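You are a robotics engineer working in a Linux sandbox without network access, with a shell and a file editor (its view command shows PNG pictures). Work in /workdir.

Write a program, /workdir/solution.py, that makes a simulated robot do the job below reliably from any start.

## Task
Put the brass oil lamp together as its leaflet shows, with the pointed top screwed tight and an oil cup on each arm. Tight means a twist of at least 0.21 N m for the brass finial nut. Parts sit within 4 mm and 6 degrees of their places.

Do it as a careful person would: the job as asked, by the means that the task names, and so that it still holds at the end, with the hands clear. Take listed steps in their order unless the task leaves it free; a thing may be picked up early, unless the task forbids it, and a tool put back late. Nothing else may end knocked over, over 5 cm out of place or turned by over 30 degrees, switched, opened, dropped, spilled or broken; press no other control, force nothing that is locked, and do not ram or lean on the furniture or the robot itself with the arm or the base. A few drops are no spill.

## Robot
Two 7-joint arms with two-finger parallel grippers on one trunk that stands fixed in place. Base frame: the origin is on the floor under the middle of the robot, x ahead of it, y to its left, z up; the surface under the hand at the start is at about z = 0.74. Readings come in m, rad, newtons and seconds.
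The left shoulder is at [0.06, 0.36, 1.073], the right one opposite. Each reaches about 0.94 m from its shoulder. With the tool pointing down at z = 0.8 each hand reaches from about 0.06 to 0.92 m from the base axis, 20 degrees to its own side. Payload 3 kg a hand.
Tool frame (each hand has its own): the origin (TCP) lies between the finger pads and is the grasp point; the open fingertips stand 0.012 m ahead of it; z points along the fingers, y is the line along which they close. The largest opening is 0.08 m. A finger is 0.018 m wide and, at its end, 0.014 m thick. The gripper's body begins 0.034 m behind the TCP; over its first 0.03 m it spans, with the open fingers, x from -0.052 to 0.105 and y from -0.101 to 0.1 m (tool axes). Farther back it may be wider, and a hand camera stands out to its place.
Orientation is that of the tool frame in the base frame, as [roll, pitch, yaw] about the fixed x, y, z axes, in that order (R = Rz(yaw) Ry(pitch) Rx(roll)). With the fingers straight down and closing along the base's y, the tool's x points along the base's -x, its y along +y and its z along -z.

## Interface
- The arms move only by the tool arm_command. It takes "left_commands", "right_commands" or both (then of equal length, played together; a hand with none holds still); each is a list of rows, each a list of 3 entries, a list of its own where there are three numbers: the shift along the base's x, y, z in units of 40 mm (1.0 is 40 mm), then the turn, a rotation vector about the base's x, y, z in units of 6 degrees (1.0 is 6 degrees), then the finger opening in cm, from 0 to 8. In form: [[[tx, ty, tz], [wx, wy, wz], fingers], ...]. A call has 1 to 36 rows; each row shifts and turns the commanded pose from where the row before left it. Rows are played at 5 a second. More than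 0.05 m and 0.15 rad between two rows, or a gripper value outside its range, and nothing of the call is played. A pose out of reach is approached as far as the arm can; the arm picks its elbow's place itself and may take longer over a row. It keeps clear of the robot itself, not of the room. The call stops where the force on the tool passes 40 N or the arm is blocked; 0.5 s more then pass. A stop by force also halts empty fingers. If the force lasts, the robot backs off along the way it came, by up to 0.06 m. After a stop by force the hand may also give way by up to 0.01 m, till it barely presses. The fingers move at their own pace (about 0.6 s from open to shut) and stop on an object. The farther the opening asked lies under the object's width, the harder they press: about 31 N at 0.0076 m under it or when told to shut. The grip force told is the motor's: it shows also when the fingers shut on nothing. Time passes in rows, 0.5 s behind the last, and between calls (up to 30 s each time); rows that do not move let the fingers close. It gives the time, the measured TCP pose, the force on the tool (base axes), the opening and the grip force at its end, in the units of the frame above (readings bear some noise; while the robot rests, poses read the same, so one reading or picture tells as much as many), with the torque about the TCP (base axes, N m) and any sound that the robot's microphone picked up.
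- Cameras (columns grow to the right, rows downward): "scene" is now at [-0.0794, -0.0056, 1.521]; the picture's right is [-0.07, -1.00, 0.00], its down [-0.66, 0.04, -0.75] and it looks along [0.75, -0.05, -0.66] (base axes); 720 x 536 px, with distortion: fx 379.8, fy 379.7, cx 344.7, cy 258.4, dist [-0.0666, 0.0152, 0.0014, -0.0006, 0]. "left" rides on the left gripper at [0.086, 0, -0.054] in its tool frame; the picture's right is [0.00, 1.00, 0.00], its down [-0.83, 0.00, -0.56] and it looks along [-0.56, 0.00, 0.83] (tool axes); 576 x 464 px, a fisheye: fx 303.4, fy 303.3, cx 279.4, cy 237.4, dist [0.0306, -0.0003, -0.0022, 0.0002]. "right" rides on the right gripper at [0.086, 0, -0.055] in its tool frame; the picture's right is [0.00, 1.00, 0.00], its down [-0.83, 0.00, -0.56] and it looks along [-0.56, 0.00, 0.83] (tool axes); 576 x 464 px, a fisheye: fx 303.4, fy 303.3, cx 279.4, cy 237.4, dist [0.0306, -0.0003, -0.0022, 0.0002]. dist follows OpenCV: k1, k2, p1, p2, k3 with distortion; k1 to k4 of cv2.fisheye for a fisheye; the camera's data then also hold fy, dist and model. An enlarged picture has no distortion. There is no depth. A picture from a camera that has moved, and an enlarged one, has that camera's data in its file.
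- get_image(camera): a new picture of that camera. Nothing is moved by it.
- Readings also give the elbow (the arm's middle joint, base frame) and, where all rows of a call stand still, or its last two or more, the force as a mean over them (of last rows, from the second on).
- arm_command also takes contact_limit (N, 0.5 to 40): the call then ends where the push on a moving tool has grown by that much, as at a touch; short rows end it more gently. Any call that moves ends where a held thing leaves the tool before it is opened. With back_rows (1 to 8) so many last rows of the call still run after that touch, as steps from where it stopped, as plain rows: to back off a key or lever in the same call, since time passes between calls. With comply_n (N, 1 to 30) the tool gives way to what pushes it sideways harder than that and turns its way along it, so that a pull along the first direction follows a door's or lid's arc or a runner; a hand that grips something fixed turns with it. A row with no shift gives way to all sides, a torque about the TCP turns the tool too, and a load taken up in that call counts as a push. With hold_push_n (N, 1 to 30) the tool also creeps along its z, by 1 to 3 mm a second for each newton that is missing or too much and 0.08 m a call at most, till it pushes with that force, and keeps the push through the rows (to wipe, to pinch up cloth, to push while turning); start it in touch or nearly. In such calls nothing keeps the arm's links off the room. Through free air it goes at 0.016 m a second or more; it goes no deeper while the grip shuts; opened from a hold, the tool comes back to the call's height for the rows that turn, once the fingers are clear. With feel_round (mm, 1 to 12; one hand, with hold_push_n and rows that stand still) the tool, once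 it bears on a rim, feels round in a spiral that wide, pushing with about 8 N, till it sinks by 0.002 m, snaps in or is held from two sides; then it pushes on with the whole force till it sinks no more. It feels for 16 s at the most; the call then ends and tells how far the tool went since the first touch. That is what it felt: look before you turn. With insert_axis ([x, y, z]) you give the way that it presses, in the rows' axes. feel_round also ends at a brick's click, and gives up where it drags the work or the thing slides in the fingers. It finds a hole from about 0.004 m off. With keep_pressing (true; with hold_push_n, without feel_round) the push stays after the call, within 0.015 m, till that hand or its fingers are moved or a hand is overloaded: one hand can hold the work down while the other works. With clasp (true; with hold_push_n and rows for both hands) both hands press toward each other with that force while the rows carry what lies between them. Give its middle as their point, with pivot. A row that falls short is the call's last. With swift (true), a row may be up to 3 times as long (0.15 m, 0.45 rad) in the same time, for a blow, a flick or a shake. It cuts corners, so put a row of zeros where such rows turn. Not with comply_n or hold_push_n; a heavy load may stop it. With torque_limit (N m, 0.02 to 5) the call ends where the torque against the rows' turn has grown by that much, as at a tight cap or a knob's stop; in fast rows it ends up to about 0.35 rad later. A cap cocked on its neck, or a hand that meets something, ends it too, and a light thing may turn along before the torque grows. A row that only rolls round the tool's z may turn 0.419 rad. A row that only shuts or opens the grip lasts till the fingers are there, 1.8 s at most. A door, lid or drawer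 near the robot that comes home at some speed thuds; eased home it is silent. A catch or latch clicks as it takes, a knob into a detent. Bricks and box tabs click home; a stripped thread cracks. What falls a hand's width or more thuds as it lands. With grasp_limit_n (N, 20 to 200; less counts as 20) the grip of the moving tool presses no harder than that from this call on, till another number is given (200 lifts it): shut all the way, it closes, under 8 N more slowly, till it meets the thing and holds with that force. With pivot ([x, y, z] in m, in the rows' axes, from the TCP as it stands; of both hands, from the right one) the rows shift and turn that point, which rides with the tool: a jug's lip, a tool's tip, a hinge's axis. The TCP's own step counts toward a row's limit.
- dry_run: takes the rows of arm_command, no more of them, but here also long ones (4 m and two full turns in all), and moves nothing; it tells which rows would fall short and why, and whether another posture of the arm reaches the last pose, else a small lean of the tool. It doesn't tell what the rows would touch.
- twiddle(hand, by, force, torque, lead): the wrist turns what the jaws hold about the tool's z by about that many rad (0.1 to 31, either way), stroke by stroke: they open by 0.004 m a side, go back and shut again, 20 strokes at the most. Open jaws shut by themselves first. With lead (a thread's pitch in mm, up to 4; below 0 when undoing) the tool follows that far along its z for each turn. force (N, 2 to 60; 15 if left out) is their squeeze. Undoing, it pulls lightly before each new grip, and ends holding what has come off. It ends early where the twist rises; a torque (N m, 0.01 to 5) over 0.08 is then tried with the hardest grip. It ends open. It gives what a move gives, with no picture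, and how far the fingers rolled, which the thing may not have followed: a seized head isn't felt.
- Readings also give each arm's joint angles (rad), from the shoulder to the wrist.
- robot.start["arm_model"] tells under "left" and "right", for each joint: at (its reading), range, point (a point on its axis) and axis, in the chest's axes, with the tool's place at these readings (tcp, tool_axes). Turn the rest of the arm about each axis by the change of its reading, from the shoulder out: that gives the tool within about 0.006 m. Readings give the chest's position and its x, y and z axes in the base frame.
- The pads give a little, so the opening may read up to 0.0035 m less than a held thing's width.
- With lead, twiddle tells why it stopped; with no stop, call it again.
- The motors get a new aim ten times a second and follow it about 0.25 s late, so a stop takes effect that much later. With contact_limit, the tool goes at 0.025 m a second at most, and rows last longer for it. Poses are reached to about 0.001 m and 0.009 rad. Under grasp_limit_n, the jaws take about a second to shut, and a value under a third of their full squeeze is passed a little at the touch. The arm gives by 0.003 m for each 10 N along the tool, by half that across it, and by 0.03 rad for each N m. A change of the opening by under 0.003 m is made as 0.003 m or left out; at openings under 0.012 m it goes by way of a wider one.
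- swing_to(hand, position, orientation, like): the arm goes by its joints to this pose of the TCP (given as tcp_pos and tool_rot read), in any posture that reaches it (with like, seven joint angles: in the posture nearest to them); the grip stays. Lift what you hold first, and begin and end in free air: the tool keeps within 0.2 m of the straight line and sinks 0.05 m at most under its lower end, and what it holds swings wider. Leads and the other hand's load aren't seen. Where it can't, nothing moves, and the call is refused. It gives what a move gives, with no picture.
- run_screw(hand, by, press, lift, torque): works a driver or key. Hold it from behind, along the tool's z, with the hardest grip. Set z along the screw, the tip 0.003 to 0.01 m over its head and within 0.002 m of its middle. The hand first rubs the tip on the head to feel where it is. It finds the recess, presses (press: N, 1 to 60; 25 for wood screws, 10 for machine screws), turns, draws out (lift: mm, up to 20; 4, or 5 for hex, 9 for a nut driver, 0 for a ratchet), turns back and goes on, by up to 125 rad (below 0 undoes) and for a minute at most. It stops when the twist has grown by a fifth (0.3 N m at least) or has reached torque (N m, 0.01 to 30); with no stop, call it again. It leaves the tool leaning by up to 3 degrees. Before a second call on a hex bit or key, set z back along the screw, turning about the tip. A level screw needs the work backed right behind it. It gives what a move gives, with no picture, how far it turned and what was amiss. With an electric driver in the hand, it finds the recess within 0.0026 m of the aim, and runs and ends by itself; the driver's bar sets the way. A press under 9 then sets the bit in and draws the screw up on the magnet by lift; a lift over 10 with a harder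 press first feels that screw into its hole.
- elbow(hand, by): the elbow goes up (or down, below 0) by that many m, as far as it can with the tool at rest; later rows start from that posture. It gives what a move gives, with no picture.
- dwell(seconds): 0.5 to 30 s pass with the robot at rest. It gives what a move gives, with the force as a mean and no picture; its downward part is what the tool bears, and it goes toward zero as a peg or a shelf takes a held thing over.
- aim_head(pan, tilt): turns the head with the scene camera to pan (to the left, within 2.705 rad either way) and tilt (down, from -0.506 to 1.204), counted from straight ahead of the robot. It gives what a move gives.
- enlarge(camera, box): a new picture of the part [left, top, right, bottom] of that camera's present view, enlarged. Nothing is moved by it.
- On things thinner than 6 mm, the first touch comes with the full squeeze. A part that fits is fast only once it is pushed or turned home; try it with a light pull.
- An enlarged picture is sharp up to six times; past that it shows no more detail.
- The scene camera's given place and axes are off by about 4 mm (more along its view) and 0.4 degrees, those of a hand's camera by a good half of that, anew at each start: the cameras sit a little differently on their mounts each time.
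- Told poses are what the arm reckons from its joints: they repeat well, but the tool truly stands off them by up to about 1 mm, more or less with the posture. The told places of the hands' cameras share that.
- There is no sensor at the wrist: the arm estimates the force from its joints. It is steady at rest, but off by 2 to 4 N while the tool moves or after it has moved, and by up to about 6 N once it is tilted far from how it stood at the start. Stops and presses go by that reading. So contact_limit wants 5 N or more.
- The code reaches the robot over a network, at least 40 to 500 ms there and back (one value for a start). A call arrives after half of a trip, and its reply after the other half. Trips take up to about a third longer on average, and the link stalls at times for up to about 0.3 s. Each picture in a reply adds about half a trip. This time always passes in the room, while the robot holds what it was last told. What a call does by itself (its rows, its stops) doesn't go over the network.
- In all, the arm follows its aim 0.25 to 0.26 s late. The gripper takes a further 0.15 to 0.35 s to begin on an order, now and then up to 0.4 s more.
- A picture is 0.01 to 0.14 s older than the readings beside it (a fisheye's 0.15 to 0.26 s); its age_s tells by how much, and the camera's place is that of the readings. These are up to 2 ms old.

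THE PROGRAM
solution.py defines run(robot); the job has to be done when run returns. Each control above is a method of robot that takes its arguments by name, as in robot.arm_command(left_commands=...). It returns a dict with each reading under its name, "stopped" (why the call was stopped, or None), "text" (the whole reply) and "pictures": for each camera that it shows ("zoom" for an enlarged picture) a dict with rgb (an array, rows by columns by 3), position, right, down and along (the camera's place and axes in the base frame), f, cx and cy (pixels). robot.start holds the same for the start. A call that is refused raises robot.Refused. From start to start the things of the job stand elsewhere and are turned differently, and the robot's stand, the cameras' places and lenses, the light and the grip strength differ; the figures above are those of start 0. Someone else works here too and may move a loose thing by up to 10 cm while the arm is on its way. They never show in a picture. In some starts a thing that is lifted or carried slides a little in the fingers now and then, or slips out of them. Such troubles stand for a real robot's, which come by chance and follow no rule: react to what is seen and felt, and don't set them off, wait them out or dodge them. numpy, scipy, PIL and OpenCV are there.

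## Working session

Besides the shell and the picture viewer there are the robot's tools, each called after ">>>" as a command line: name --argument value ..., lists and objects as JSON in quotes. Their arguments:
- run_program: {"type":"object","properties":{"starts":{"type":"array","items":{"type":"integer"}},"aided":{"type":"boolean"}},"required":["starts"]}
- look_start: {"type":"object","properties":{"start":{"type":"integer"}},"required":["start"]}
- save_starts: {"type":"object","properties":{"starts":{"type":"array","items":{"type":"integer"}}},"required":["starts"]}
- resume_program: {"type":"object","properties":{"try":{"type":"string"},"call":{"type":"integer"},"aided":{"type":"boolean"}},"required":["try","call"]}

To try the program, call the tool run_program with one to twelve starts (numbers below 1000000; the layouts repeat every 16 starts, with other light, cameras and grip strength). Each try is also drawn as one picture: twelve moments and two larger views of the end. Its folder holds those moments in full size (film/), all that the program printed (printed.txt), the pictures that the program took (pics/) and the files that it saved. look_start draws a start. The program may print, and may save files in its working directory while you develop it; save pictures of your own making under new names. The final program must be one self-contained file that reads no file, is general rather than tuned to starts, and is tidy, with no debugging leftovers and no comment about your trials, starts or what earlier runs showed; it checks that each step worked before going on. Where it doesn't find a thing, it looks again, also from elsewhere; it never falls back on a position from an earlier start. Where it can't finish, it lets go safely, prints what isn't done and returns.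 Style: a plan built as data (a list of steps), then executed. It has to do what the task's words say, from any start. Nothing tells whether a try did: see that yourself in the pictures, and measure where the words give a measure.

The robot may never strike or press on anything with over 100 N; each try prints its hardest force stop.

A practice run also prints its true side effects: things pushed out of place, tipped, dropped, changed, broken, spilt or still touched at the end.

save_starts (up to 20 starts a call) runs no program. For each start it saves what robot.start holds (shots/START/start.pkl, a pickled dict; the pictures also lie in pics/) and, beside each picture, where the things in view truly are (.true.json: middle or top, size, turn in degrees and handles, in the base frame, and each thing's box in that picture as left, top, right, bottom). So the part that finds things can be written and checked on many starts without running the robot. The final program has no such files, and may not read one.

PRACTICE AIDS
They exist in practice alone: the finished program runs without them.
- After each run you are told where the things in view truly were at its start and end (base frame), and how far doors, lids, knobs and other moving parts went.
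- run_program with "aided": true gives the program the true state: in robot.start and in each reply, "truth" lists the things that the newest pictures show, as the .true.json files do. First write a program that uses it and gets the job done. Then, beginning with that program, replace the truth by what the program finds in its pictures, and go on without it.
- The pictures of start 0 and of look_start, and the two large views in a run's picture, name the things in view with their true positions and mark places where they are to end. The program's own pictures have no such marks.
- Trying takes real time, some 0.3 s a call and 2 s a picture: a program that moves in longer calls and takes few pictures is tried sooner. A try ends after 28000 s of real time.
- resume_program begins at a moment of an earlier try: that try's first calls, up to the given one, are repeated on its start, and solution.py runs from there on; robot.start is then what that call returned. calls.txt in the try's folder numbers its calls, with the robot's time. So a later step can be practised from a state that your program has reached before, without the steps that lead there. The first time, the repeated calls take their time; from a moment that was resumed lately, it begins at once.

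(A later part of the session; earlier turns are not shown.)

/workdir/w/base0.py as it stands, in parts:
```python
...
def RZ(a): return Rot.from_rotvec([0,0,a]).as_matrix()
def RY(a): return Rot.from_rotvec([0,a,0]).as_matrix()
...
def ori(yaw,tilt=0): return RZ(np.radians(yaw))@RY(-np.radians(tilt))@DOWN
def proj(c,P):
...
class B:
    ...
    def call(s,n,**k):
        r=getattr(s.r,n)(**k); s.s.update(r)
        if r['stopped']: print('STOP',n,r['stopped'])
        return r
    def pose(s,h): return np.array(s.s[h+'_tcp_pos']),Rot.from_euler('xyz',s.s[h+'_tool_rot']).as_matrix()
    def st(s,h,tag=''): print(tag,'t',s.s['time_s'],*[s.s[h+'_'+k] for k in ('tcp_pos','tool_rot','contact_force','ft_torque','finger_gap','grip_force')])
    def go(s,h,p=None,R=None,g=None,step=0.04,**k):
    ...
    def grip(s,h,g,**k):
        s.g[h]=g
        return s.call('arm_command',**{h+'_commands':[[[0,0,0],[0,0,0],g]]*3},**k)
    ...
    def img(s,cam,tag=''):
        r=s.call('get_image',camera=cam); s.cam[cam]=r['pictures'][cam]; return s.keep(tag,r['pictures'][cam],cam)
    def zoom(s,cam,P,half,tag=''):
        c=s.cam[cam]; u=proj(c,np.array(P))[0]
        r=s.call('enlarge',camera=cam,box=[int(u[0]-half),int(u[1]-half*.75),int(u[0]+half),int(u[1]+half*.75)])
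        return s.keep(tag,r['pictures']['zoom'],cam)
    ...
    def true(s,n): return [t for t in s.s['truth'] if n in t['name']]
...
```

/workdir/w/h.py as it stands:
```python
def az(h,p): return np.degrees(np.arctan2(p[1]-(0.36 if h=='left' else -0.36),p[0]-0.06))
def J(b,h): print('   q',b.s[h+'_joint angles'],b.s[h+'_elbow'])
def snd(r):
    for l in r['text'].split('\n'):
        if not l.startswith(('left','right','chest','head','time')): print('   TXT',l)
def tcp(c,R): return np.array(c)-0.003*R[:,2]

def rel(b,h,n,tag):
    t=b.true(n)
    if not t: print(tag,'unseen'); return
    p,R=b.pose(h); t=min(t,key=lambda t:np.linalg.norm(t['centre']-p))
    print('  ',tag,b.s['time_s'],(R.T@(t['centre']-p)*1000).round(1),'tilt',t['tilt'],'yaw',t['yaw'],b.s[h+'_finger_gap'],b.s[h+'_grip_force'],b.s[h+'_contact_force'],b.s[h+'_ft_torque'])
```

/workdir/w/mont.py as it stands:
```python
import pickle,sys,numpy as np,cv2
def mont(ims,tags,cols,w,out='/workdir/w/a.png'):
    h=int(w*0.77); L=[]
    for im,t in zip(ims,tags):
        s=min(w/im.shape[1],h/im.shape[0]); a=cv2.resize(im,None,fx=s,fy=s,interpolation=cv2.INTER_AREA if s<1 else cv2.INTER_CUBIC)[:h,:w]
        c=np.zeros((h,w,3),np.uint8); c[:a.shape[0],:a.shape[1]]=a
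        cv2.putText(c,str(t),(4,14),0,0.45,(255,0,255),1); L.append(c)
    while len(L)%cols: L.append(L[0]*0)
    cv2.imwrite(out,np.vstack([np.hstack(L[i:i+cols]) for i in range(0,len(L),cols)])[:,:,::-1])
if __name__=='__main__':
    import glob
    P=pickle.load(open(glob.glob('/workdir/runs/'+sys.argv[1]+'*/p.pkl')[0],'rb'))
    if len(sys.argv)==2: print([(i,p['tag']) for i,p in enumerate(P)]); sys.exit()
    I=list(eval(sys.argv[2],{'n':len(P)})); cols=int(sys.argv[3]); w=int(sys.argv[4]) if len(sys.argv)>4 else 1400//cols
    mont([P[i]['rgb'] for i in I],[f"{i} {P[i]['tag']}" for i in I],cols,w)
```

```bash
cd /workdir; for s in 12 0; do grep -v '^   q\|^\[\[\|lift\|near' runs/007_start$s/printed.txt | head -29 | cut -c1-110 | sed 's/yaw [-0-9.]*//; s/\[[-0-9., ]*\]*$//'; done;  python3 w/mont.py 007_start0 '[3,4,8,9,13,14]' 3 400
```

```text
brass bell collar t 7.7 [0.5905, 0.0651, 0.7656] [3.137, 0.202, 2.633] [-0.7, -1.0, 2.6] [0.05, 0.05, 0.06] 0.
   grip 9.3 [ 2.  -0.1 12.6] tilt 0  0.0255 31.4 [-0.5, -1.3, 2.3] 
   up 12.0 [ 2.  -0.4 12.4] tilt 0  0.0255 31.9 [-1.2, 0.0, -0.9] 
   over 13.7 [ 2.4  0.  13.4] tilt 1  0.0255 32.2 [-3.1, 0.9, -0.4] 
   on 17.9 [ 2.  -0.6 12.5] tilt 0  0.0255 32.2 [-1.3, 0.9, 0.4] 
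   piv28 19.3 [ 2.7 -0.5 14.2] tilt 0  0.0251 32.2 [-2.6, 3.3, -0.7] 
   piv42 20.2 [ 3.4  0.3 15.9] tilt 1  0.0251 31.7 [-3.9, 3.0, 0.1] 
   piv56 21.2 [ 4.8 -0.2 18.6] tilt 1  0.0239 31.7 [-6.1, 1.4, 0.0] 
   piv54 22.0 [125.6  -0.9  98.8] tilt 0  0.008 31.8 [-5.7, 2.5, 0.8] 
brass drip dish t 32.6 [0.8183, 0.1674, 0.7637] [3.138, 0.405, 2.887] [-2.1, 0.6, 6.2] [0.22, 0.53, 0.09] 0.05
   grip 34.2 [ 3.3 -0.3  9.9] tilt 0  0.0251 32.4 [-2.7, 0.3, 6.9] 
   up 38.4 [ 3.9  0.4 14.6] tilt 1  0.0239 32.5 [-2.1, 1.0, -3.3] 
   over 40.1 [ 4.   0.  13.9] tilt 1  0.0239 31.8 [-0.3, 0.8, -1.9] 
   on 44.4 [ 3.5 -0.3 13.9] tilt 1  0.0239 31.7 [-1.4, 3.8, 1.3] 
   piv28 45.2 [ 3.8 -0.2 13.8] tilt 3  0.0239 31.5 [-1.4, 5.6, 1.6] 
   piv42 46.1 [ 6.1 -0.1 13.6] tilt 3  0.0239 32.4 [1.3, 5.6, -1.0] 
   piv56 47.1 [ 7.7 -0.2 12.5] tilt 3  0.0239 31.3 [0.4, 3.3, 1.1] 
   piv54 47.9 [ 7.1 -0.  12.9] tilt 1  0.0239 32.1 [4.4, 2.1, -0.8] 
   low 53.2 [ 7.5 -0.1 13.2] tilt 1  0.0239 31.7 [-0.3, 2.8, -0.5] 
brass vase stem t 63.9 [0.6218, 0.1623, 0.7896] [-3.136, 0.208, 2.801] [-1.8, 0.6, 1.9] [-0.04, 0.01, 0.14] 0.
   grip 65.5 [ 3.7 -0.7 24.1] tilt 0  0.0274 32.3 [-2.6, 1.2, 1.5] 
   up 68.0 [ 3.5 -0.2 24.4] tilt 1  0.0274 32.1 [-0.3, 1.3, -3.0] 
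   over 69.9 [ 3.6 -0.9 23.5] tilt 1  0.0274 31.9 [-2.5, 0.0, -1.8] 
   on 75.7 [ 3.1 -0.3 24.1] tilt 1  0.0274 31.9 [-1.6, 0.9, -0.5] 
   piv28 76.9 [10.  -0.4 21.8] tilt 1  0.0274 32.0 [-0.5, 0.7, 0.0] 
   piv42 77.9 [15.  -0.6 19.1] tilt 1  0.0274 32.0 [-2.6, 3.2, -2.1] 
   piv56 78.9 [17.8 -0.9 17.2] tilt 1  0.0258 32.4 [-4.9, 3.9, -3.2] 
   piv54 79.7 [17.3 -0.4 17.8] tilt 2  0.0258 31.5 [-5.8, 5.1, -1.5] 
   low 83.2 [18.2 -0.7 16.8] tilt 2  0.0258 31.7 [-1.5, 1.0, 1.4] 
brass bell collar t 8.7 [0.6987, 0.068, 0.7651] [3.14, 0.211, 2.707] [-0.8, 1.6, -0.9] [-0.09, -0.18, -0.05] 0
   grip 10.8 [ 1.8 -0.8 12.1] tilt 0  0.0269 31.0 [-0.5, 1.5, -0.8] 
   up 13.5 [ 1.6 -0.4 12.1] tilt 0  0.0269 30.7 [-1.2, 0.4, -1.8] 
   over 15.1 [ 1.6 -2.1 11.9] tilt 0  0.0269 31.3 [0.0, 0.5, -1.2] 
   on 20.1 [ 1.2 -0.7 15.6] tilt 0  0.0245 30.2 [-2.6, -2.5, -1.6] 
   piv28 21.3 [ 2.8 -0.6 17.4] tilt 0  0.0245 30.3 [-5.0, -1.1, -2.6] 
   piv42 22.4 [ 4.5 -0.5 18.7] tilt 1  0.0238 28.3 [-5.2, 0.3, -3.1] 
STOP arm_command stopped in row 2 (left hand): the held thing left the tool; the commanded pose is now the mea
   piv56 24.1 [125.3  -0.6  94.6] tilt 0  0.0078 31.5 [-2.5, 1.0, -1.4] 
   TXT heard: thud
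   TXT stopped in row 2 (left hand): the held thing left the tool; the commanded pose is now the measured one
   piv54 24.9 [122.6  -0.6  98.5] tilt 0  0.0078 30.9 [-0.8, -2.9, -1.7] 
brass drip dish t 35.5 [0.8294, 0.1297, 0.76] [3.14, 0.416, 2.852] [0.3, 1.3, -1.9] [-0.1, 0.04, -0.22] 0.0551
   grip 37.1 [ 1.4 -0.3  7.2] tilt 0  0.0255 31.6 [-0.5, 2.0, -1.3] 
   up 39.9 [ 1.5 -0.2  7. ] tilt 0  0.0255 31.2 [-1.1, 1.7, -4.1] 
   over 41.8 [ 1.9 -0.8  7.4] tilt 0  0.0255 30.8 [-0.8, 1.3, -2.6] 
   on 46.0 [ 2.1 -0.6  6.7] tilt 1  0.0255 31.0 [-1.5, 1.7, -2.8] 
   piv28 46.9 [ 1.6 -0.8  6.9] tilt 3  0.0255 31.3 [-2.0, 0.6, -4.9] 
   piv42 48.0 [ 3.2 -0.8  7.2] tilt 3  0.0241 31.6 [-1.7, 0.4, -1.8] 
   piv56 49.0 [ 5.5 -0.9  7.3] tilt 3  0.0238 30.7 [-4.5, 1.8, -1.3] 
   piv54 49.9 [ 4.7 -0.4  7.5] tilt 2  0.0238 30.8 [-4.5, 1.1, -4.5] 
   low 55.5 [ 4.8 -0.   6.9] tilt 1  0.0238 30.9 [-2.6, 2.0, -4.2] 
brass vase stem t 66.8 [0.591, 0.1871, 0.7899] [3.14, 0.213, 2.836] [-1.5, 0.3, -0.6] [0.04, -0.11, -0.07] 0.0
   grip 68.4 [ 4.3  0.2 24.6] tilt 0  0.0275 30.9 [-1.0, 0.3, -0.5] 
   up 71.2 [ 3.8 -0.2 24.2] tilt 1  0.0275 30.9 [-0.3, 0.9, -2.8] 
   over 73.9 [ 3.4 -0.6 24.1] tilt 0  0.0275 30.8 [-0.4, 0.1, -3.0] 
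   on 79.7 [ 4.4  0.  23.9] tilt 0  0.0275 30.9 [-0.5, 1.1, -1.3] 
   piv28 80.9 [10.  -0.8 22.9] tilt 2  0.0275 30.8 [-1.0, 0.1, -2.7] 
   piv42 82.1 [14.8 -0.6 19.7] tilt 2  0.0275 31.3 [-3.6, 0.7, -2.4] 
```

View /workdir/w/a.png

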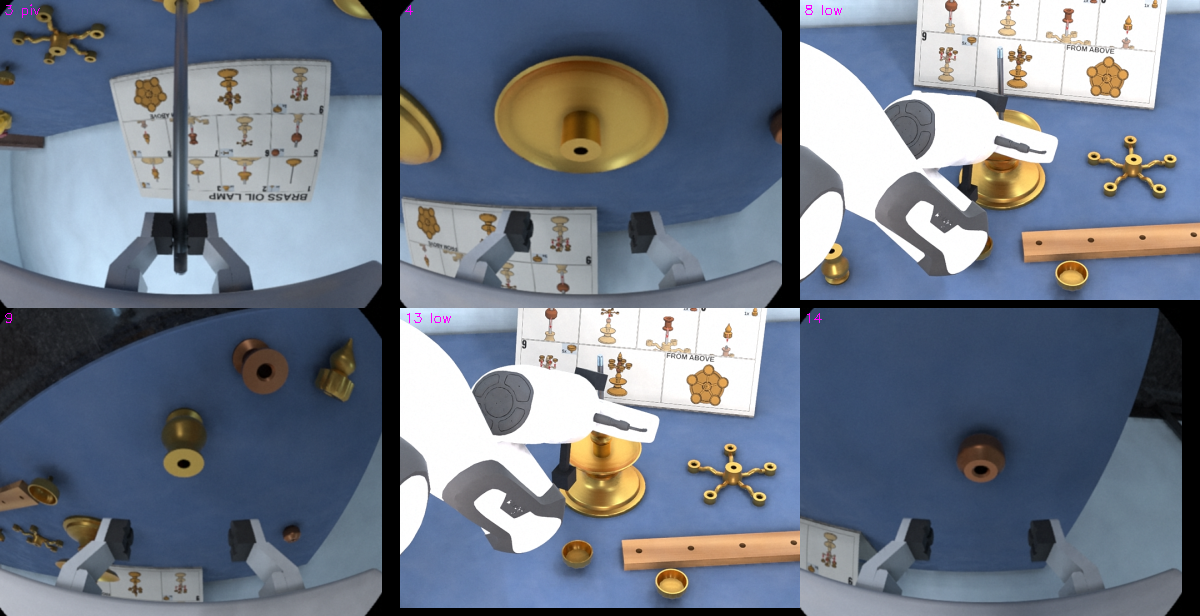

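```bash
cd /workdir; cat > w/e4.py <<'E'
def main(b):
    T={t['name']:t for t in b.s['truth'][::-1]}
    for h in ('left','right'):
        for g in (7,2):
            b.grip(h,g); b.img(h,'gap'); p,R=b.pose(h); b.zoom(h,p-0.01*R[:,2],190 if g==7 else 110,'gap')
        b.grip(h,8)
    b.go('right',[0.38,-0.55,1.05],ori(-30))
    def view(h,n,yaw,tilt,dist,hz,half,zc=None):
        c=np.array(T[n]['centre'])
        if zc: c[2]=zc
        R=ori(yaw,tilt); cam=c-RZ(np.radians(yaw))@[dist,0,0]; cam[2]=0.74+hz
        p=cam-R@[0.086,0,-0.054]
        q=b.pose(h)[0]; b.go(h,[q[0],q[1],0.95]); b.go(h,[p[0],p[1],0.95],R); b.go(h,p,R); b.img(h,n); b.zoom(h,c,half,n)
    view('left','brass finial nut',75,40,0.14,0.085,80)
    view('left','brass finial nut',0,-20,0.02,0.15,80)
    view('left','copper ball bead',0,45,0.15,0.03,60)
    view('left','brass drip dish',-35,45,0.17,0.04,125)
    view('left','brass bell collar',0,45,0.17,0.04,60)
    b.go('left',[0.5,0.1,1.0]); b.go('left',[0.38,0.55,1.05],ori(30))
    view('right','five-armed brass bracket',10,45,0.2,0.05,125)
    view('right','five-armed brass bracket',10,-10,0.06,0.2,125)
    view('right','brass lamp foot',30,45,0.2,0.05,125,0.77)
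    view('right','brass lamp foot',30,45,0.15,0.26,40,0.97)
E
cat w/base0.py w/h.py w/e4.py > solution.py; cd w; python3 -c "
from base0 import *
import os
L=sorted(int(x) for x in os.listdir('../shots'))
A=[];ims=[]
for i in L:
    d=pickle.load(open(f'../shots/{i}/start.pkl','rb'))
    for h in ('left','right'):
        c=d['pictures'][h]; R=Rot.from_euler('xyz',d[h+'_tool_rot']).as_matrix()
        A.append(np.r_[R.T@(c['position']-d[h+'_tcp_pos'])*1000,R.T@c['along'],R.T@c['right']]); ims.append(c['rgb'][290:420,50:200])
A=np.array(A); np.set_printoptions(precision=4,suppress=True); print(A.mean(0),A.std(0))
cv2.imwrite('a.png',np.vstack([np.hstack(ims[k*8:k*8+8]) for k in range(3)])[:,:,::-1])
"
```

```text
[ 85.8568   1.2099 -54.0684  -0.5624   0.0003   0.8269   0.0005   1.
  -0.    ] [0.4551 0.1843 1.009  0.0008 0.0011 0.0006 0.0012 0.     0.0011]
```

>>> run_program --starts '[0]' --aided true

```text
start 0: the program crashed; ended at 2 s after 3 calls; force stops 0; side effects: none; picture: runs/008_start0/film.png
truly, at the start (base frame, m): brass lamp foot middle [0.765, -0.045, 0.859], turned 180.0 degrees; brass bell collar middle [0.699, 0.067, 0.753], turned 27.0 degrees; brass drip dish middle [0.831, 0.13, 0.753], turned -160.0 degrees; brass vase stem middle [0.592, 0.187, 0.765], turned -59.0 degrees; copper ball bead middle [0.86, 0.305, 0.753], turned -3.0 degrees; five-armed brass bracket middle [0.775, -0.241, 0.752], turned -25.0 degrees; copper reel stem middle [0.549, 0.253, 0.756], turned 105.0 degrees; brass oil cup middle [0.61, -0.003, 0.755], turned -160.0 degrees; brass oil cup middle [0.555, -0.342, 0.755], turned 90.0 degrees; brass oil cup middle [0.549, -0.123, 0.755], turned 147.0 degrees; brass oil cup middle [0.616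, -0.492, 0.755], turned -25.0 degrees; brass oil cup middle [0.729, -0.399, 0.755], turned 37.0 degrees; brass finial nut middle [0.562, 0.325, 0.752], turned 144.0 degrees; drilled cup rail middle [0.62, -0.231, 0.747], turned -90.0 degrees
truly, at the end (base frame, m): brass lamp foot middle [0.765, -0.045, 0.859], turned 180.0 degrees; brass bell collar middle [0.699, 0.067, 0.753], turned 27.0 degrees; brass drip dish middle [0.831, 0.13, 0.753], turned -160.0 degrees; brass vase stem middle [0.592, 0.187, 0.765], turned -59.0 degrees; copper ball bead middle [0.86, 0.305, 0.753], turned -3.0 degrees; five-armed brass bracket middle [0.775, -0.241, 0.752], turned -25.0 degrees; copper reel stem middle [0.549, 0.253, 0.756], turned 105.0 degrees; brass oil cup middle [0.61, -0.003, 0.755], turned -160.0 degrees; brass oil cup middle [0.555, -0.342, 0.755], turned 90.0 degrees; brass oil cup middle [0.549, -0.123, 0.755], turned 147.0 degrees; brass oil cup middle [0.616, -0.492, 0.755], turned -25.0 degrees; brass oil cup middle [0.729, -0.399, 0.755], turned 37.0 degrees; brass finial nut middle [0.562, 0.325, 0.752], turned 144.0 degrees; drilled cup rail middle [0.62, -0.231, 0.747], turned -90.0 degrees
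Traceback (most recent call last):
  File "solution.py", line 55, in run
    try: main(b)
         ~~~~^^^
  File "solution.py", line 73, in main
    b.grip(h,g); b.img(h,'gap'); p,R=b.pose(h); b.zoom(h,p-0.01*R[:,2],190 if g==7 else 110,'gap')
                                                ~~~~~~^^^^^^^^^^^^^^^^^^^^^^^^^^^^^^^^^^^^^^^^^^^^
  File "solution.py", line 49, in zoom
    r=s.call('enlarge',camera=cam,box=[int(u[0]-half),int(u[1]-half*.75),int(u[0]+half),int(u[1]+half*.75)])
  File "solution.py", line 23, in call
    r=getattr(s.r,n)(**k); s.s.update(r)
Refused: 530 is not a number from 0 to 464
```

View /workdir/w/a.png

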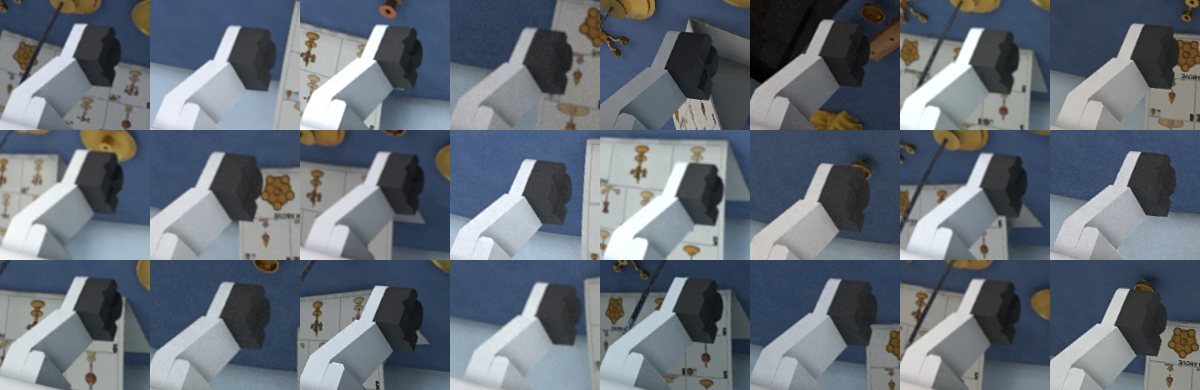

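```bash
cd /workdir; python3 - <<'E'
s=open('w/base0.py').read()
s=s.replace("box=[int(u[0]-half),int(u[1]-half*.75),int(u[0]+half),int(u[1]+half*.75)]","box=[max(0,int(u[0]-half)),max(0,int(u[1]-half*.75)),min(c['rgb'].shape[1],int(u[0]+half)),min(c['rgb'].shape[0],int(u[1]+half*.75))]")
open('w/base0.py','w').write(s)
E
cat w/base0.py w/h.py w/e4.py > solution.py
```

```text
(no output)
```

>>> run_program --starts '[0]' --aided true

```text
start 0: the program ran to its end; ended at 72 s after 62 calls; force stops 0; side effects: none; picture: runs/009_start0/film.png
truly, at the start (base frame, m): brass lamp foot middle [0.765, -0.045, 0.859], turned 180.0 degrees; brass bell collar middle [0.699, 0.067, 0.753], turned 27.0 degrees; brass drip dish middle [0.831, 0.13, 0.753], turned -160.0 degrees; brass vase stem middle [0.592, 0.187, 0.765], turned -59.0 degrees; copper ball bead middle [0.86, 0.305, 0.753], turned -3.0 degrees; five-armed brass bracket middle [0.775, -0.241, 0.752], turned -25.0 degrees; copper reel stem middle [0.549, 0.253, 0.756], turned 105.0 degrees; brass oil cup middle [0.61, -0.003, 0.755], turned -160.0 degrees; brass oil cup middle [0.555, -0.342, 0.755], turned 90.0 degrees; brass oil cup middle [0.549, -0.123, 0.755], turned 147.0 degrees; brass oil cup middle [0.616, -0.492, 0.755], turned -25.0 degrees; brass oil cup middle [0.729, -0.399, 0.755], turned 37.0 degrees; brass finial nut middle [0.562, 0.325, 0.752], turned 144.0 degrees; drilled cup rail middle [0.62, -0.231, 0.747], turned -90.0 degrees
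truly, at the end (base frame, m): brass lamp foot middle [0.723, -0.086, 0.859], turned 180.0 degrees; brass bell collar middle [0.699, 0.067, 0.753], turned 27.0 degrees; brass drip dish middle [0.831, 0.13, 0.753], turned -160.0 degrees; brass vase stem middle [0.592, 0.187, 0.765], turned -59.0 degrees; copper ball bead middle [0.86, 0.305, 0.753], turned -3.0 degrees; five-armed brass bracket middle [0.775, -0.241, 0.752], turned -25.0 degrees; copper reel stem middle [0.549, 0.253, 0.756], turned 105.0 degrees; brass oil cup middle [0.61, -0.003, 0.755], turned -160.0 degrees; brass oil cup middle [0.555, -0.342, 0.755], turned 90.0 degrees; brass oil cup middle [0.549, -0.123, 0.755], turned 147.0 degrees; brass oil cup middle [0.729, -0.399, 0.755], turned 37.0 degrees; brass finial nut middle [0.562, 0.325, 0.752], turned 144.0 degrees; drilled cup rail middle [0.62, -0.231, 0.747], turned -90.0 degrees; oil lamp leaflet middle [1.064, -0.131, 0.873], turned -104.0 degrees
```

```bash
cd /workdir; python3 w/mont.py 009 '[1,3,7]+list(range(9,n,2))' 4; cd w; python3 -c "
from base0 import *
np.set_printoptions(precision=3,suppress=True)
P=pickle.load(open('../runs/009_start0/p.pkl','rb'))
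for c in P[:10]+P[-2:]:
    d=c['state'];h=c['cam']; R=Rot.from_euler('xyz',d[h+'_tool_rot']).as_matrix()
    print(h,R.T@(c['position']-d[h+'_tcp_pos'])*1000,R.T@c['along'],R.T@c['right'],c['f'],c['cx'],c['cy'],c['rgb'].shape,c.get('model'))
"
```

```text
left [ 86.201   0.927 -55.   ] [-0.562 -0.001  0.827] [0.001 1.    0.002] 303.4 279.4 237.4 (464, 576, 3) fisheye
left [ 86.201   0.927 -55.   ] [-0.562 -0.001  0.827] [0.001 1.    0.002] 320.4 294.9 110.9 (576, 576, 3) None
left [ 86.201   0.927 -55.   ] [-0.562 -0.001  0.827] [0.001 1.    0.002] 303.4 279.4 237.4 (464, 576, 3) fisheye
left [ 86.201   0.927 -55.   ] [-0.562 -0.001  0.827] [0.001 1.    0.002] 622.5 297.7 -80.4 (576, 576, 3) None
right [ 85.195   1.187 -53.07 ] [-0.561 -0.001  0.828] [0.001 1.    0.002] 303.4 279.4 237.4 (464, 576, 3) fisheye
right [ 85.195   1.187 -53.07 ] [-0.561 -0.001  0.828] [0.001 1.    0.002] 320.3 297.0 108.4 (576, 576, 3) None
right [ 85.195   1.187 -53.07 ] [-0.561 -0.001  0.828] [0.001 1.    0.002] 303.4 279.4 237.4 (464, 576, 3) fisheye
right [ 85.195   1.187 -53.07 ] [-0.561 -0.001  0.828] [0.001 1.    0.002] 622.2 300.6 -84.9 (576, 576, 3) None
left [ 85.72    1.141 -55.21 ] [-0.56   0.001  0.829] [ 0.     1.    -0.001] 303.4 279.4 237.4 (464, 576, 3) fisheye
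left [ 85.602   1.264 -55.24 ] [-0.559  0.001  0.829] [ 0.  1. -0.] 1013.6 296.9 516.0 (576, 576, 3) None
right [ 85.527   1.59  -53.249] [-0.562  0.002  0.827] [ 0.002  1.    -0.001] 303.4 279.4 237.4 (464, 576, 3) fisheye
right [ 85.663   1.008 -53.097] [-0.563  0.001  0.827] [ 0.001  1.    -0.001] 2148.7 312.3 312.3 (576, 576, 3) None
```

View /workdir/w/a.png

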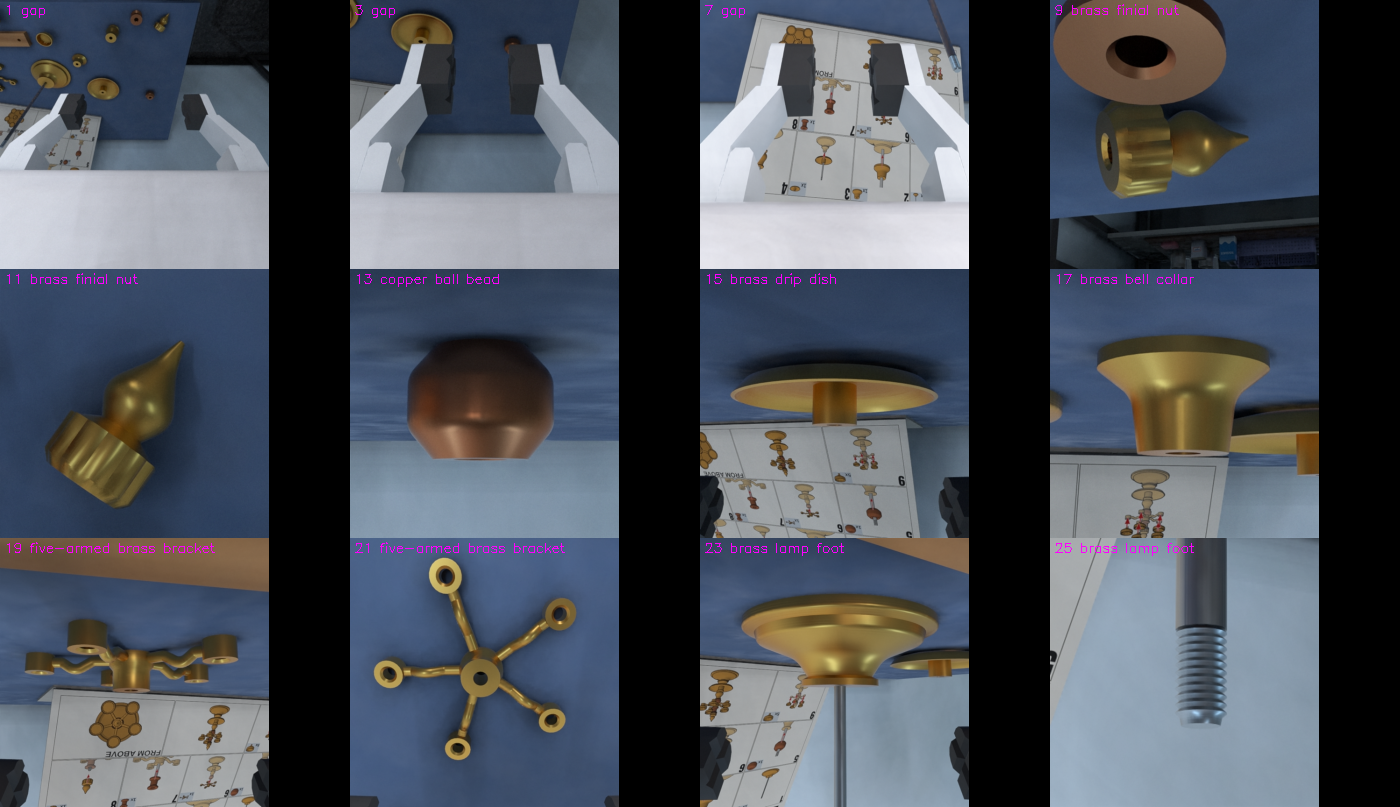

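```bash
cd /workdir/w; cat > rect.py <<'E'
from base0 import *
def rect(c,o,ax,R,Z,s):
    ax=np.array(ax,float); v=o-c['position']; e=np.cross(v,ax); e/=np.linalg.norm(e)
    r,z=np.meshgrid(np.arange(-R,R,1/s),np.arange(Z,-6,-1/s))
    u=proj(c,(o+r[...,None]*e/1e3+z[...,None]*ax/1e3).reshape(-1,3)).reshape(*r.shape,2).astype('f4')
    im=cv2.remap(c['rgb'],u[...,0],u[...,1],cv2.INTER_CUBIC); g=im.copy()
    for k in range(-R//5*5,R,5): cv2.line(g,(int((k+R)*s),0),(int((k+R)*s),2000),(0,255,0) if k%10 else (255,0,0),1)
    for k in range(0,Z,5): cv2.line(g,(0,int((Z-k)*s)),(2000,int((Z-k)*s)),(0,255,0) if k%10 else (255,0,0),1); cv2.putText(im,str(k),(0,int((Z-k)*s)),0,.4,(255,255,255))
    return cv2.addWeighted(im,.65,g,.35,0)
P=pickle.load(open('../runs/004_start0/p.pkl','rb')); Q=pickle.load(open('../runs/009_start0/p.pkl','rb'))
row=[]
for i,gz in((6,.027),(14,.0405),(18,.03),(22,.030)):
    d=P[i]['state']; R=Rot.from_euler('xyz',d['left_tool_rot']).as_matrix()
    row.append(rect(P[i],d['left_tcp_pos']+R[:,2]*gz,-R[:,2],25,56,7))
r2=[rect(Q[13],np.array([.86,.305,.74]),[0,0,1],25,32,7),rect(Q[17],np.array([.699,.067,.74]),[0,0,1],25,32,7),rect(Q[15],np.array([.831,.13,.74]),[0,0,1],65,32,7)[:,:700]]
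d=P[10]['state']; R=Rot.from_euler('xyz',d['left_tool_rot']).as_matrix(); ax=R@ori(0,8).T@[0,0,1]
r3=[rect(Q[23],np.array([.765,-.045,.74]),[0,0,1],70,48,5),rect(P[10],d['left_tcp_pos']-ax*.026,ax,70,48,5)]
cv2.imwrite('a.png',np.vstack([np.hstack(r)[:,:1400] for r in (row,r2,r3)])[:,:,::-1])
E
python3 rect.py
```

```text
(no output)
```

View /workdir/w/a.png

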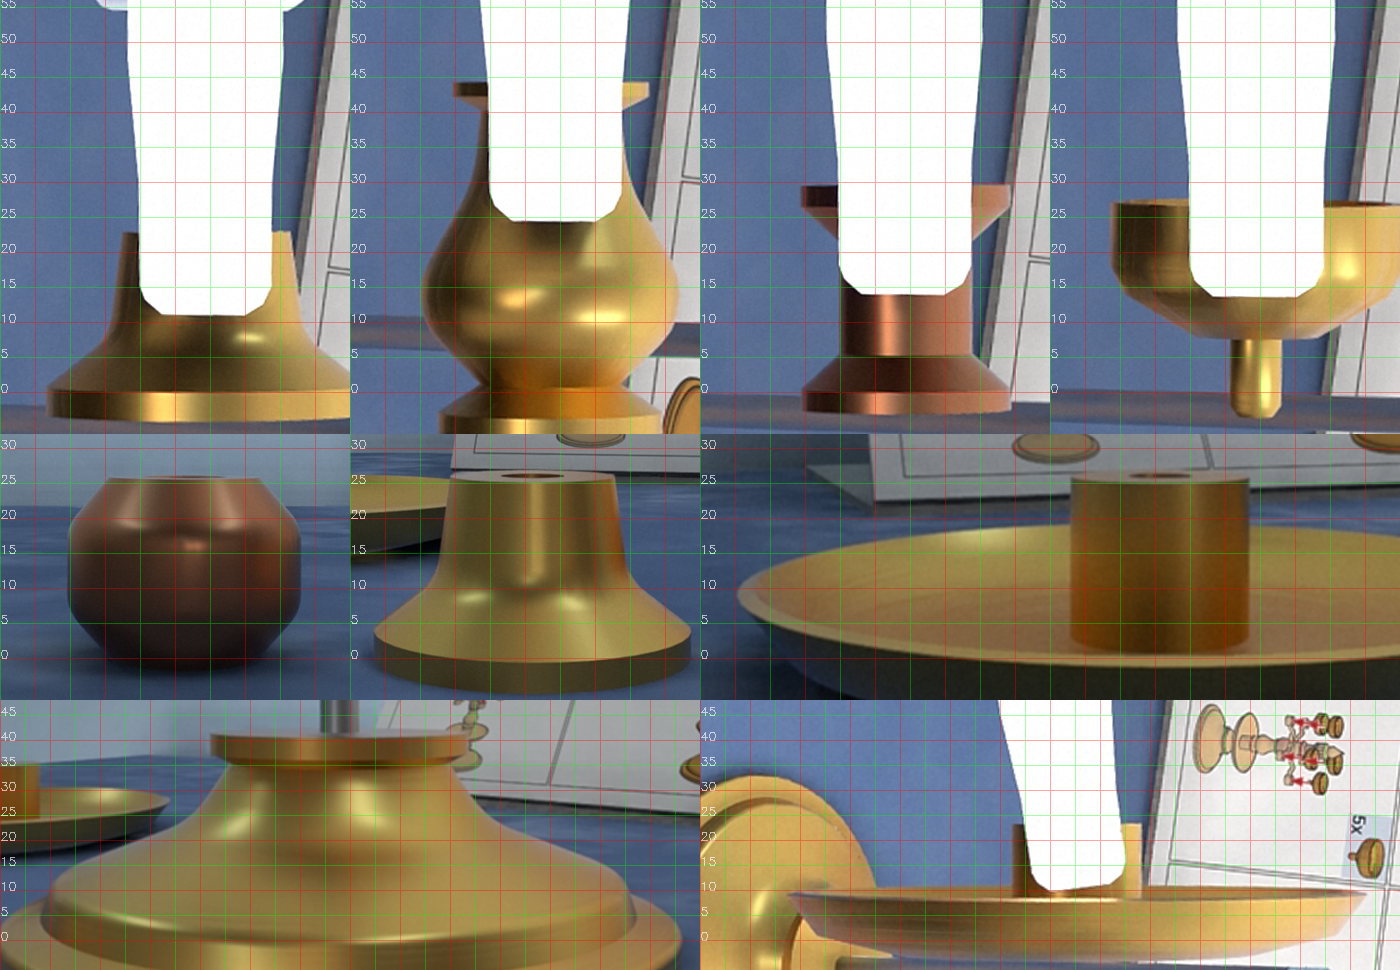

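```bash
cd /workdir/w; cat > t.py <<'E'
exec(open('rect.py').read().split('row=[]')[0])
def hit(c,u,z):
    d=c['along']+c['right']*(u[0]-c['cx'])/c['f']+c['down']*(u[1]-c['cy'])/c['f']; return c['position']+d*(z-c['position'][2])/d[2]
k=576/269
tip=hit(Q[11],(183*k,72*k),0.744); base=hit(Q[11],(85*k,209*k),0.7547); print(tip,base,np.linalg.norm(tip-base),np.degrees(np.arctan2(*(tip-base)[1::-1])))
print([t for t in Q[11]['state']['truth'] if 'finial' in t['name']])
ax=(tip-base)/np.linalg.norm(tip-base)
hub=hit(Q[21],((480-350)*k,(678-538)*k),0.764); print(hub)
for u in [(445,575),(560,612),(551,720),(457,748),(388,673)]:
    s=hit(Q[21],((u[0]-350)*k,(u[1]-538)*k),0.756); print(s,np.linalg.norm((s-hub)[:2]))
a=rect(Q[11],base,ax,25,56,7); hub[2]=0.74
b=rect(Q[19],hub,[0,0,1],75,56,7)
cv2.imwrite('a.png',np.hstack([a,b])[:,:,::-1])
E
python3 t.py
```

```text
[0.54324874 0.33917088 0.744     ] [0.58234793 0.31044117 0.7547    ] 0.04968534024899276 143.6919139762219
[{'name': 'brass finial nut', 'centre': [0.562, 0.325, 0.752], 'size': [0.03, 0.03, 0.052], 'yaw': 144.0, 'tilt': 106, 'foot_top_z': [0.73, 0.773]}]
[ 0.7714282  -0.24556193  0.764     ]
[ 0.71718749 -0.27453078  0.756     ] 0.06149185996398557
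[ 0.72540458 -0.20485572  0.756     ] 0.06144240417016537
[ 0.79565108 -0.19190011  0.756     ] 0.05887562156045141
[ 0.82929368 -0.2536028   0.756     ] 0.05842147706747717
[ 0.78078866 -0.30477634  0.756     ] 0.059949686804162065
```

View /workdir/w/a.png

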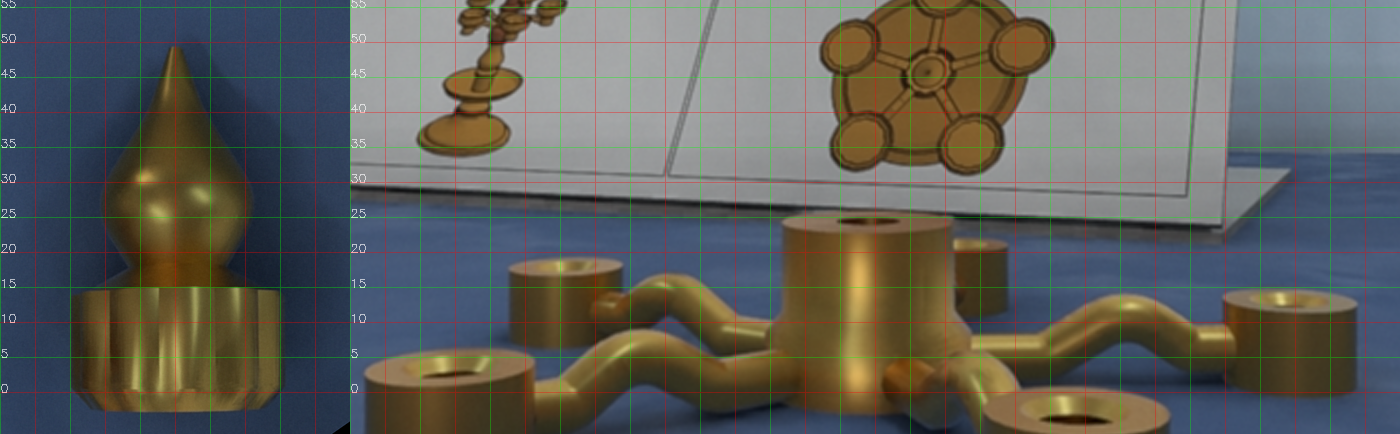

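```bash
cd /workdir; cat > w/e5.py <<'E'
def main(b):
    h='right'; b.img('scene'); F=np.array([0.767,-0.045,0])
    R=b.pose(h)[1]
    b.go(h,F+[0,0,1.01],R); b.go(h,F+[0,0,0.951],R,step=0.004,contact_limit=8); snd(b.grip(h,4.5)); b.go(h,F+[0,0,1.03]); b.go(h,[0.5,-0.4,1.05],ori(0))
    h='left'; c=np.array([0.549,0.253,0.769]); R=ori(0,15); p=tcp(c,R)
    b.go(h,p+[0,0,0.06],R,g=5); b.go(h,p,R,step=.01); b.grip(h,0); b.go(h,[.6,.2,1.04]); R=ori(az(h,F),15)
    b.go(h,tcp(F+[0,0,1.03],R),R); b.go(h,tcp(F+[0,0,1.013],R),R); b.go(h,tcp(F+[0,0,0.965],R),R,step=0.004,contact_limit=8); b.grip(h,5); b.go(h,F+[0,0,1.03])
    n='finial'; a=RZ(np.radians(144))@RY(np.radians(106))@[0,0,1]
    c=np.array([0.562,0.325,0.752])-a*0.012; R=ori(-36,30); p=tcp(c+[0,0,0.001],R)
    b.go(h,p+[0,0,0.25],R); b.go(h,p+[0,0,0.06],R); b.img(h,n); print(b.true(n)); b.go(h,p+[0,0,0.05],R); b.go(h,p,R,step=.01); b.grip(h,0); rel(b,h,n,'grip')
    b.go(h,p+[0,0,0.1]); b.img(h,n); rel(b,h,n,'lift')
    c=np.array([0.75,0.28,0.84])
    b.go(h,c,ori(-100,0)); b.go(h,c,ori(-180,0)); R=ori(-180,-52); b.go(h,c,R); J(b,h); rel(b,h,n,'turned')
    c[2]=0.759; b.go(h,tcp(c,R)+[0,0,0.015],R); b.go(h,tcp(c,R),R,step=.002,contact_limit=6); rel(b,h,n,'down'); b.st(h); J(b,h)
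    b.zoom('scene',c,70,'down')
    b.grip(h,5); b.go(h,tcp(c,R)+[-0.04,0,0.04]); print(b.true(n)); b.go(h,c+[0,0,0.12],ori(-170,0)); b.go(h,c+[0,0,0.12],ori(-10,0))
    c=np.array(b.true(n)[0]['centre']); c[2]=0.759; R=ori(-10,12); p=tcp(c,R)
    b.go(h,p+[0,0,0.06],R); b.go(h,p,R,step=.01); b.grip(h,0); rel(b,h,n,'grip'); b.go(h,[.72,.2,1.03]); R=ori(az(h,F),12)
    b.go(h,tcp(F+[0,0,1.02],R),R); b.img(h,n); F[:2]=b.true('foot')[0]['centre'][:2]; b.go(h,tcp(F+[0,0,1.002],R),R); rel(b,h,n,'over')
    r=b.go(h,tcp(F+[0,0,0.985],R),R,step=.002,contact_limit=6); print(b.true(n)); b.img(h,n)
    b.grip(h,4); print(b.true(n)); b.go(h,F+[-0.02,0.02,1.06]); b.go(h,[.5,.35,1.06],ori(0)); b.zoom('scene',F+[0,0,0.95],50,'on'); print(b.true(n))
    h='right'; R=ori(20); b.go(h,F+[0,0,1.06],R,g=4.5); b.go(h,F+[0,0,1.05],R); b.go(h,F+[0,0,b.true(n)[0]['centre'][2]-0.005],R,step=.01,contact_limit=8); b.img(h); J(b,h)
    for k in range(6):
        r=b.call('twiddle',hand=h,by=9,lead=1.25,torque=0.3); snd(r); b.st(h); print(b.true(n),[(t['name'][6:12],t['yaw']) for t in b.s['truth']])
        if 'twist' in r['text'] and k>2: break
    b.img(h)
E
cat w/base0.py w/h.py w/e5.py > solution.py
```

```text
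(no output)
```

>>> resume_program --try "007_start0" --call 106 --aided true

```text
start 0: the program ran to its end; ended at 409 s after 56 calls; force stops 0; side effects: none; picture: runs/010_start0/film.png
truly, at the start (base frame, m): brass lamp foot middle [0.765, -0.045, 0.859], turned 180.0 degrees; brass bell collar middle [0.699, 0.067, 0.753], turned 27.0 degrees; brass drip dish middle [0.831, 0.13, 0.753], turned -160.0 degrees; brass vase stem middle [0.592, 0.187, 0.765], turned -59.0 degrees; copper ball bead middle [0.86, 0.305, 0.753], turned -3.0 degrees; five-armed brass bracket middle [0.775, -0.241, 0.752], turned -25.0 degrees; copper reel stem middle [0.549, 0.253, 0.756], turned 105.0 degrees; brass oil cup middle [0.61, -0.003, 0.755], turned -160.0 degrees; brass oil cup middle [0.555, -0.342, 0.755], turned 90.0 degrees; brass oil cup middle [0.549, -0.123, 0.755], turned 147.0 degrees; brass oil cup middle [0.616, -0.492, 0.755], turned -25.0 degrees; brass oil cup middle [0.729, -0.399, 0.755], turned 37.0 degrees; brass finial nut middle [0.562, 0.325, 0.752], turned 144.0 degrees; drilled cup rail middle [0.62, -0.231, 0.747], turned -90.0 degrees
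truly, at the end (base frame, m): brass lamp foot middle [0.767, -0.045, 0.859], turned 180.0 degrees; brass drip dish middle [0.768, -0.046, 0.821], turned 173.0 degrees; brass vase stem middle [0.767, -0.045, 0.859], turned -52.0 degrees; copper ball bead middle [0.767, -0.046, 0.897], turned -24.0 degrees; five-armed brass bracket middle [0.767, -0.039, 0.922], turned -1.0 degrees; copper reel stem middle [0.766, -0.045, 0.95], turned 82.0 degrees; brass oil cup middle [0.61, -0.003, 0.755], turned -160.0 degrees; brass oil cup middle [0.555, -0.342, 0.755], turned 90.0 degrees; brass oil cup middle [0.549, -0.123, 0.755], turned 147.0 degrees; brass oil cup middle [0.616, -0.492, 0.755], turned -25.0 degrees; brass oil cup middle [0.729, -0.399, 0.755], turned 37.0 degrees; brass finial nut middle [0.767, -0.045, 0.992], turned 142.0 degrees; drilled cup rail middle [0.62, -0.231, 0.747], turned -90.0 degrees; oil lamp leaflet middle [1.064, -0.131, 0.873], turned -104.0 degrees
 147.0), ('oil cu', -25.0), ('oil cu', 37.0), ('finial', 1.0), ('d cup ', -90.0), ('mp lea', -104.0)]
   TXT fingers rolled: 9.006
   TXT strokes: 5
 t 310.4 [0.767, -0.0451, 0.9902] [3.137, -0.01, -1.957] [1.6, -1.4, 0.3] [0.22, 0.16, 0.09] 0.0456 0.2
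[{'name': 'brass finial nut', 'centre': [0.767, -0.045, 0.996], 'size': [0.03, 0.03, 0.052], 'yaw': -152.0, 'tilt': 0, 'foot_top_z': [0.97, 1.022]}] [('lamp f', 180.0), ('drip d', 173.0), ('vase s', -52.0), (' ball ', -24.0), ('rmed b', -1.0), (' reel ', 82.0), ('oil cu', -160.0), ('oil cu', 90.0), ('oil cu', 147.0), ('oil cu', -25.0), ('oil cu', 37.0), ('finial', -152.0), ('d cup ', -90.0), ('mp lea', -104.0)]
   TXT fingers rolled: 9.006
   TXT strokes: 5
 t 352.3 [0.7671, -0.0447, 0.9886] [3.135, -0.006, -1.538] [0.4, -1.2, -1.6] [0.19, -0.11, 0.14] 0.0456 0.1
[{'name': 'brass finial nut', 'centre': [0.767, -0.045, 0.994], 'size': [0.03, 0.03, 0.052], 'yaw': 69.0, 'tilt': 0, 'foot_top_z': [0.968, 1.02]}] [('lamp f', 180.0), ('drip d', 173.0), ('vase s', -52.0), (' ball ', -24.0), ('rmed b', -1.0), (' reel ', 82.0), ('oil cu', -160.0), ('oil cu', 90.0), ('oil cu', 147.0), ('oil cu', -25.0), ('oil cu', 37.0), ('finial', 69.0), ('d cup ', -90.0), ('mp lea', -104.0)]
   TXT fingers rolled: 9.006
   TXT strokes: 4
 t 383.7 [0.7659, -0.0444, 0.9872] [-3.135, -0.003, 2.024] [1.0, -0.2, -1.3] [0.09, 0.02, 0.1] 0.0425 0.0
[{'name': 'brass finial nut', 'centre': [0.767, -0.045, 0.992], 'size': [0.03, 0.03, 0.052], 'yaw': -87.0, 'tilt': 0, 'foot_top_z': [0.966, 1.018]}] [('lamp f', 180.0), ('drip d', 173.0), ('vase s', -52.0), (' ball ', -24.0), ('rmed b', -1.0), (' reel ', 82.0), ('oil cu', -160.0), ('oil cu', 90.0), ('oil cu', 147.0), ('oil cu', -25.0), ('oil cu', 37.0), ('finial', -87.0), ('d cup ', -90.0), ('mp lea', -104.0)]
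STOP twiddle the twist at the wrist rose to the torque asked for
   TXT fingers rolled: 2.164
   TXT strokes: 3
   TXT stopped: the twist at the wrist rose to the torque asked for
 t 409.2 [0.7666, -0.0451, 0.987] [3.14, -0.012, -2.725] [1.0, 0.1, -0.2] [-0.04, 0.08, 0.38] 0.0435 0.1
[{'name': 'brass finial nut', 'centre': [0.767, -0.045, 0.992], 'size': [0.03, 0.03, 0.052], 'yaw': 142.0, 'tilt': 0, 'foot_top_z': [0.966, 1.018]}] [('lamp f', 180.0), ('drip d', 173.0), ('vase s', -52.0), (' ball ', -24.0), ('rmed b', -1.0), (' reel ', 82.0), ('oil cu', -160.0), ('oil cu', 90.0), ('oil cu', 147.0), ('oil cu', -25.0), ('oil cu', 37.0), ('finial', 142.0), ('d cup ', -90.0), ('mp lea', -104.0)]
```

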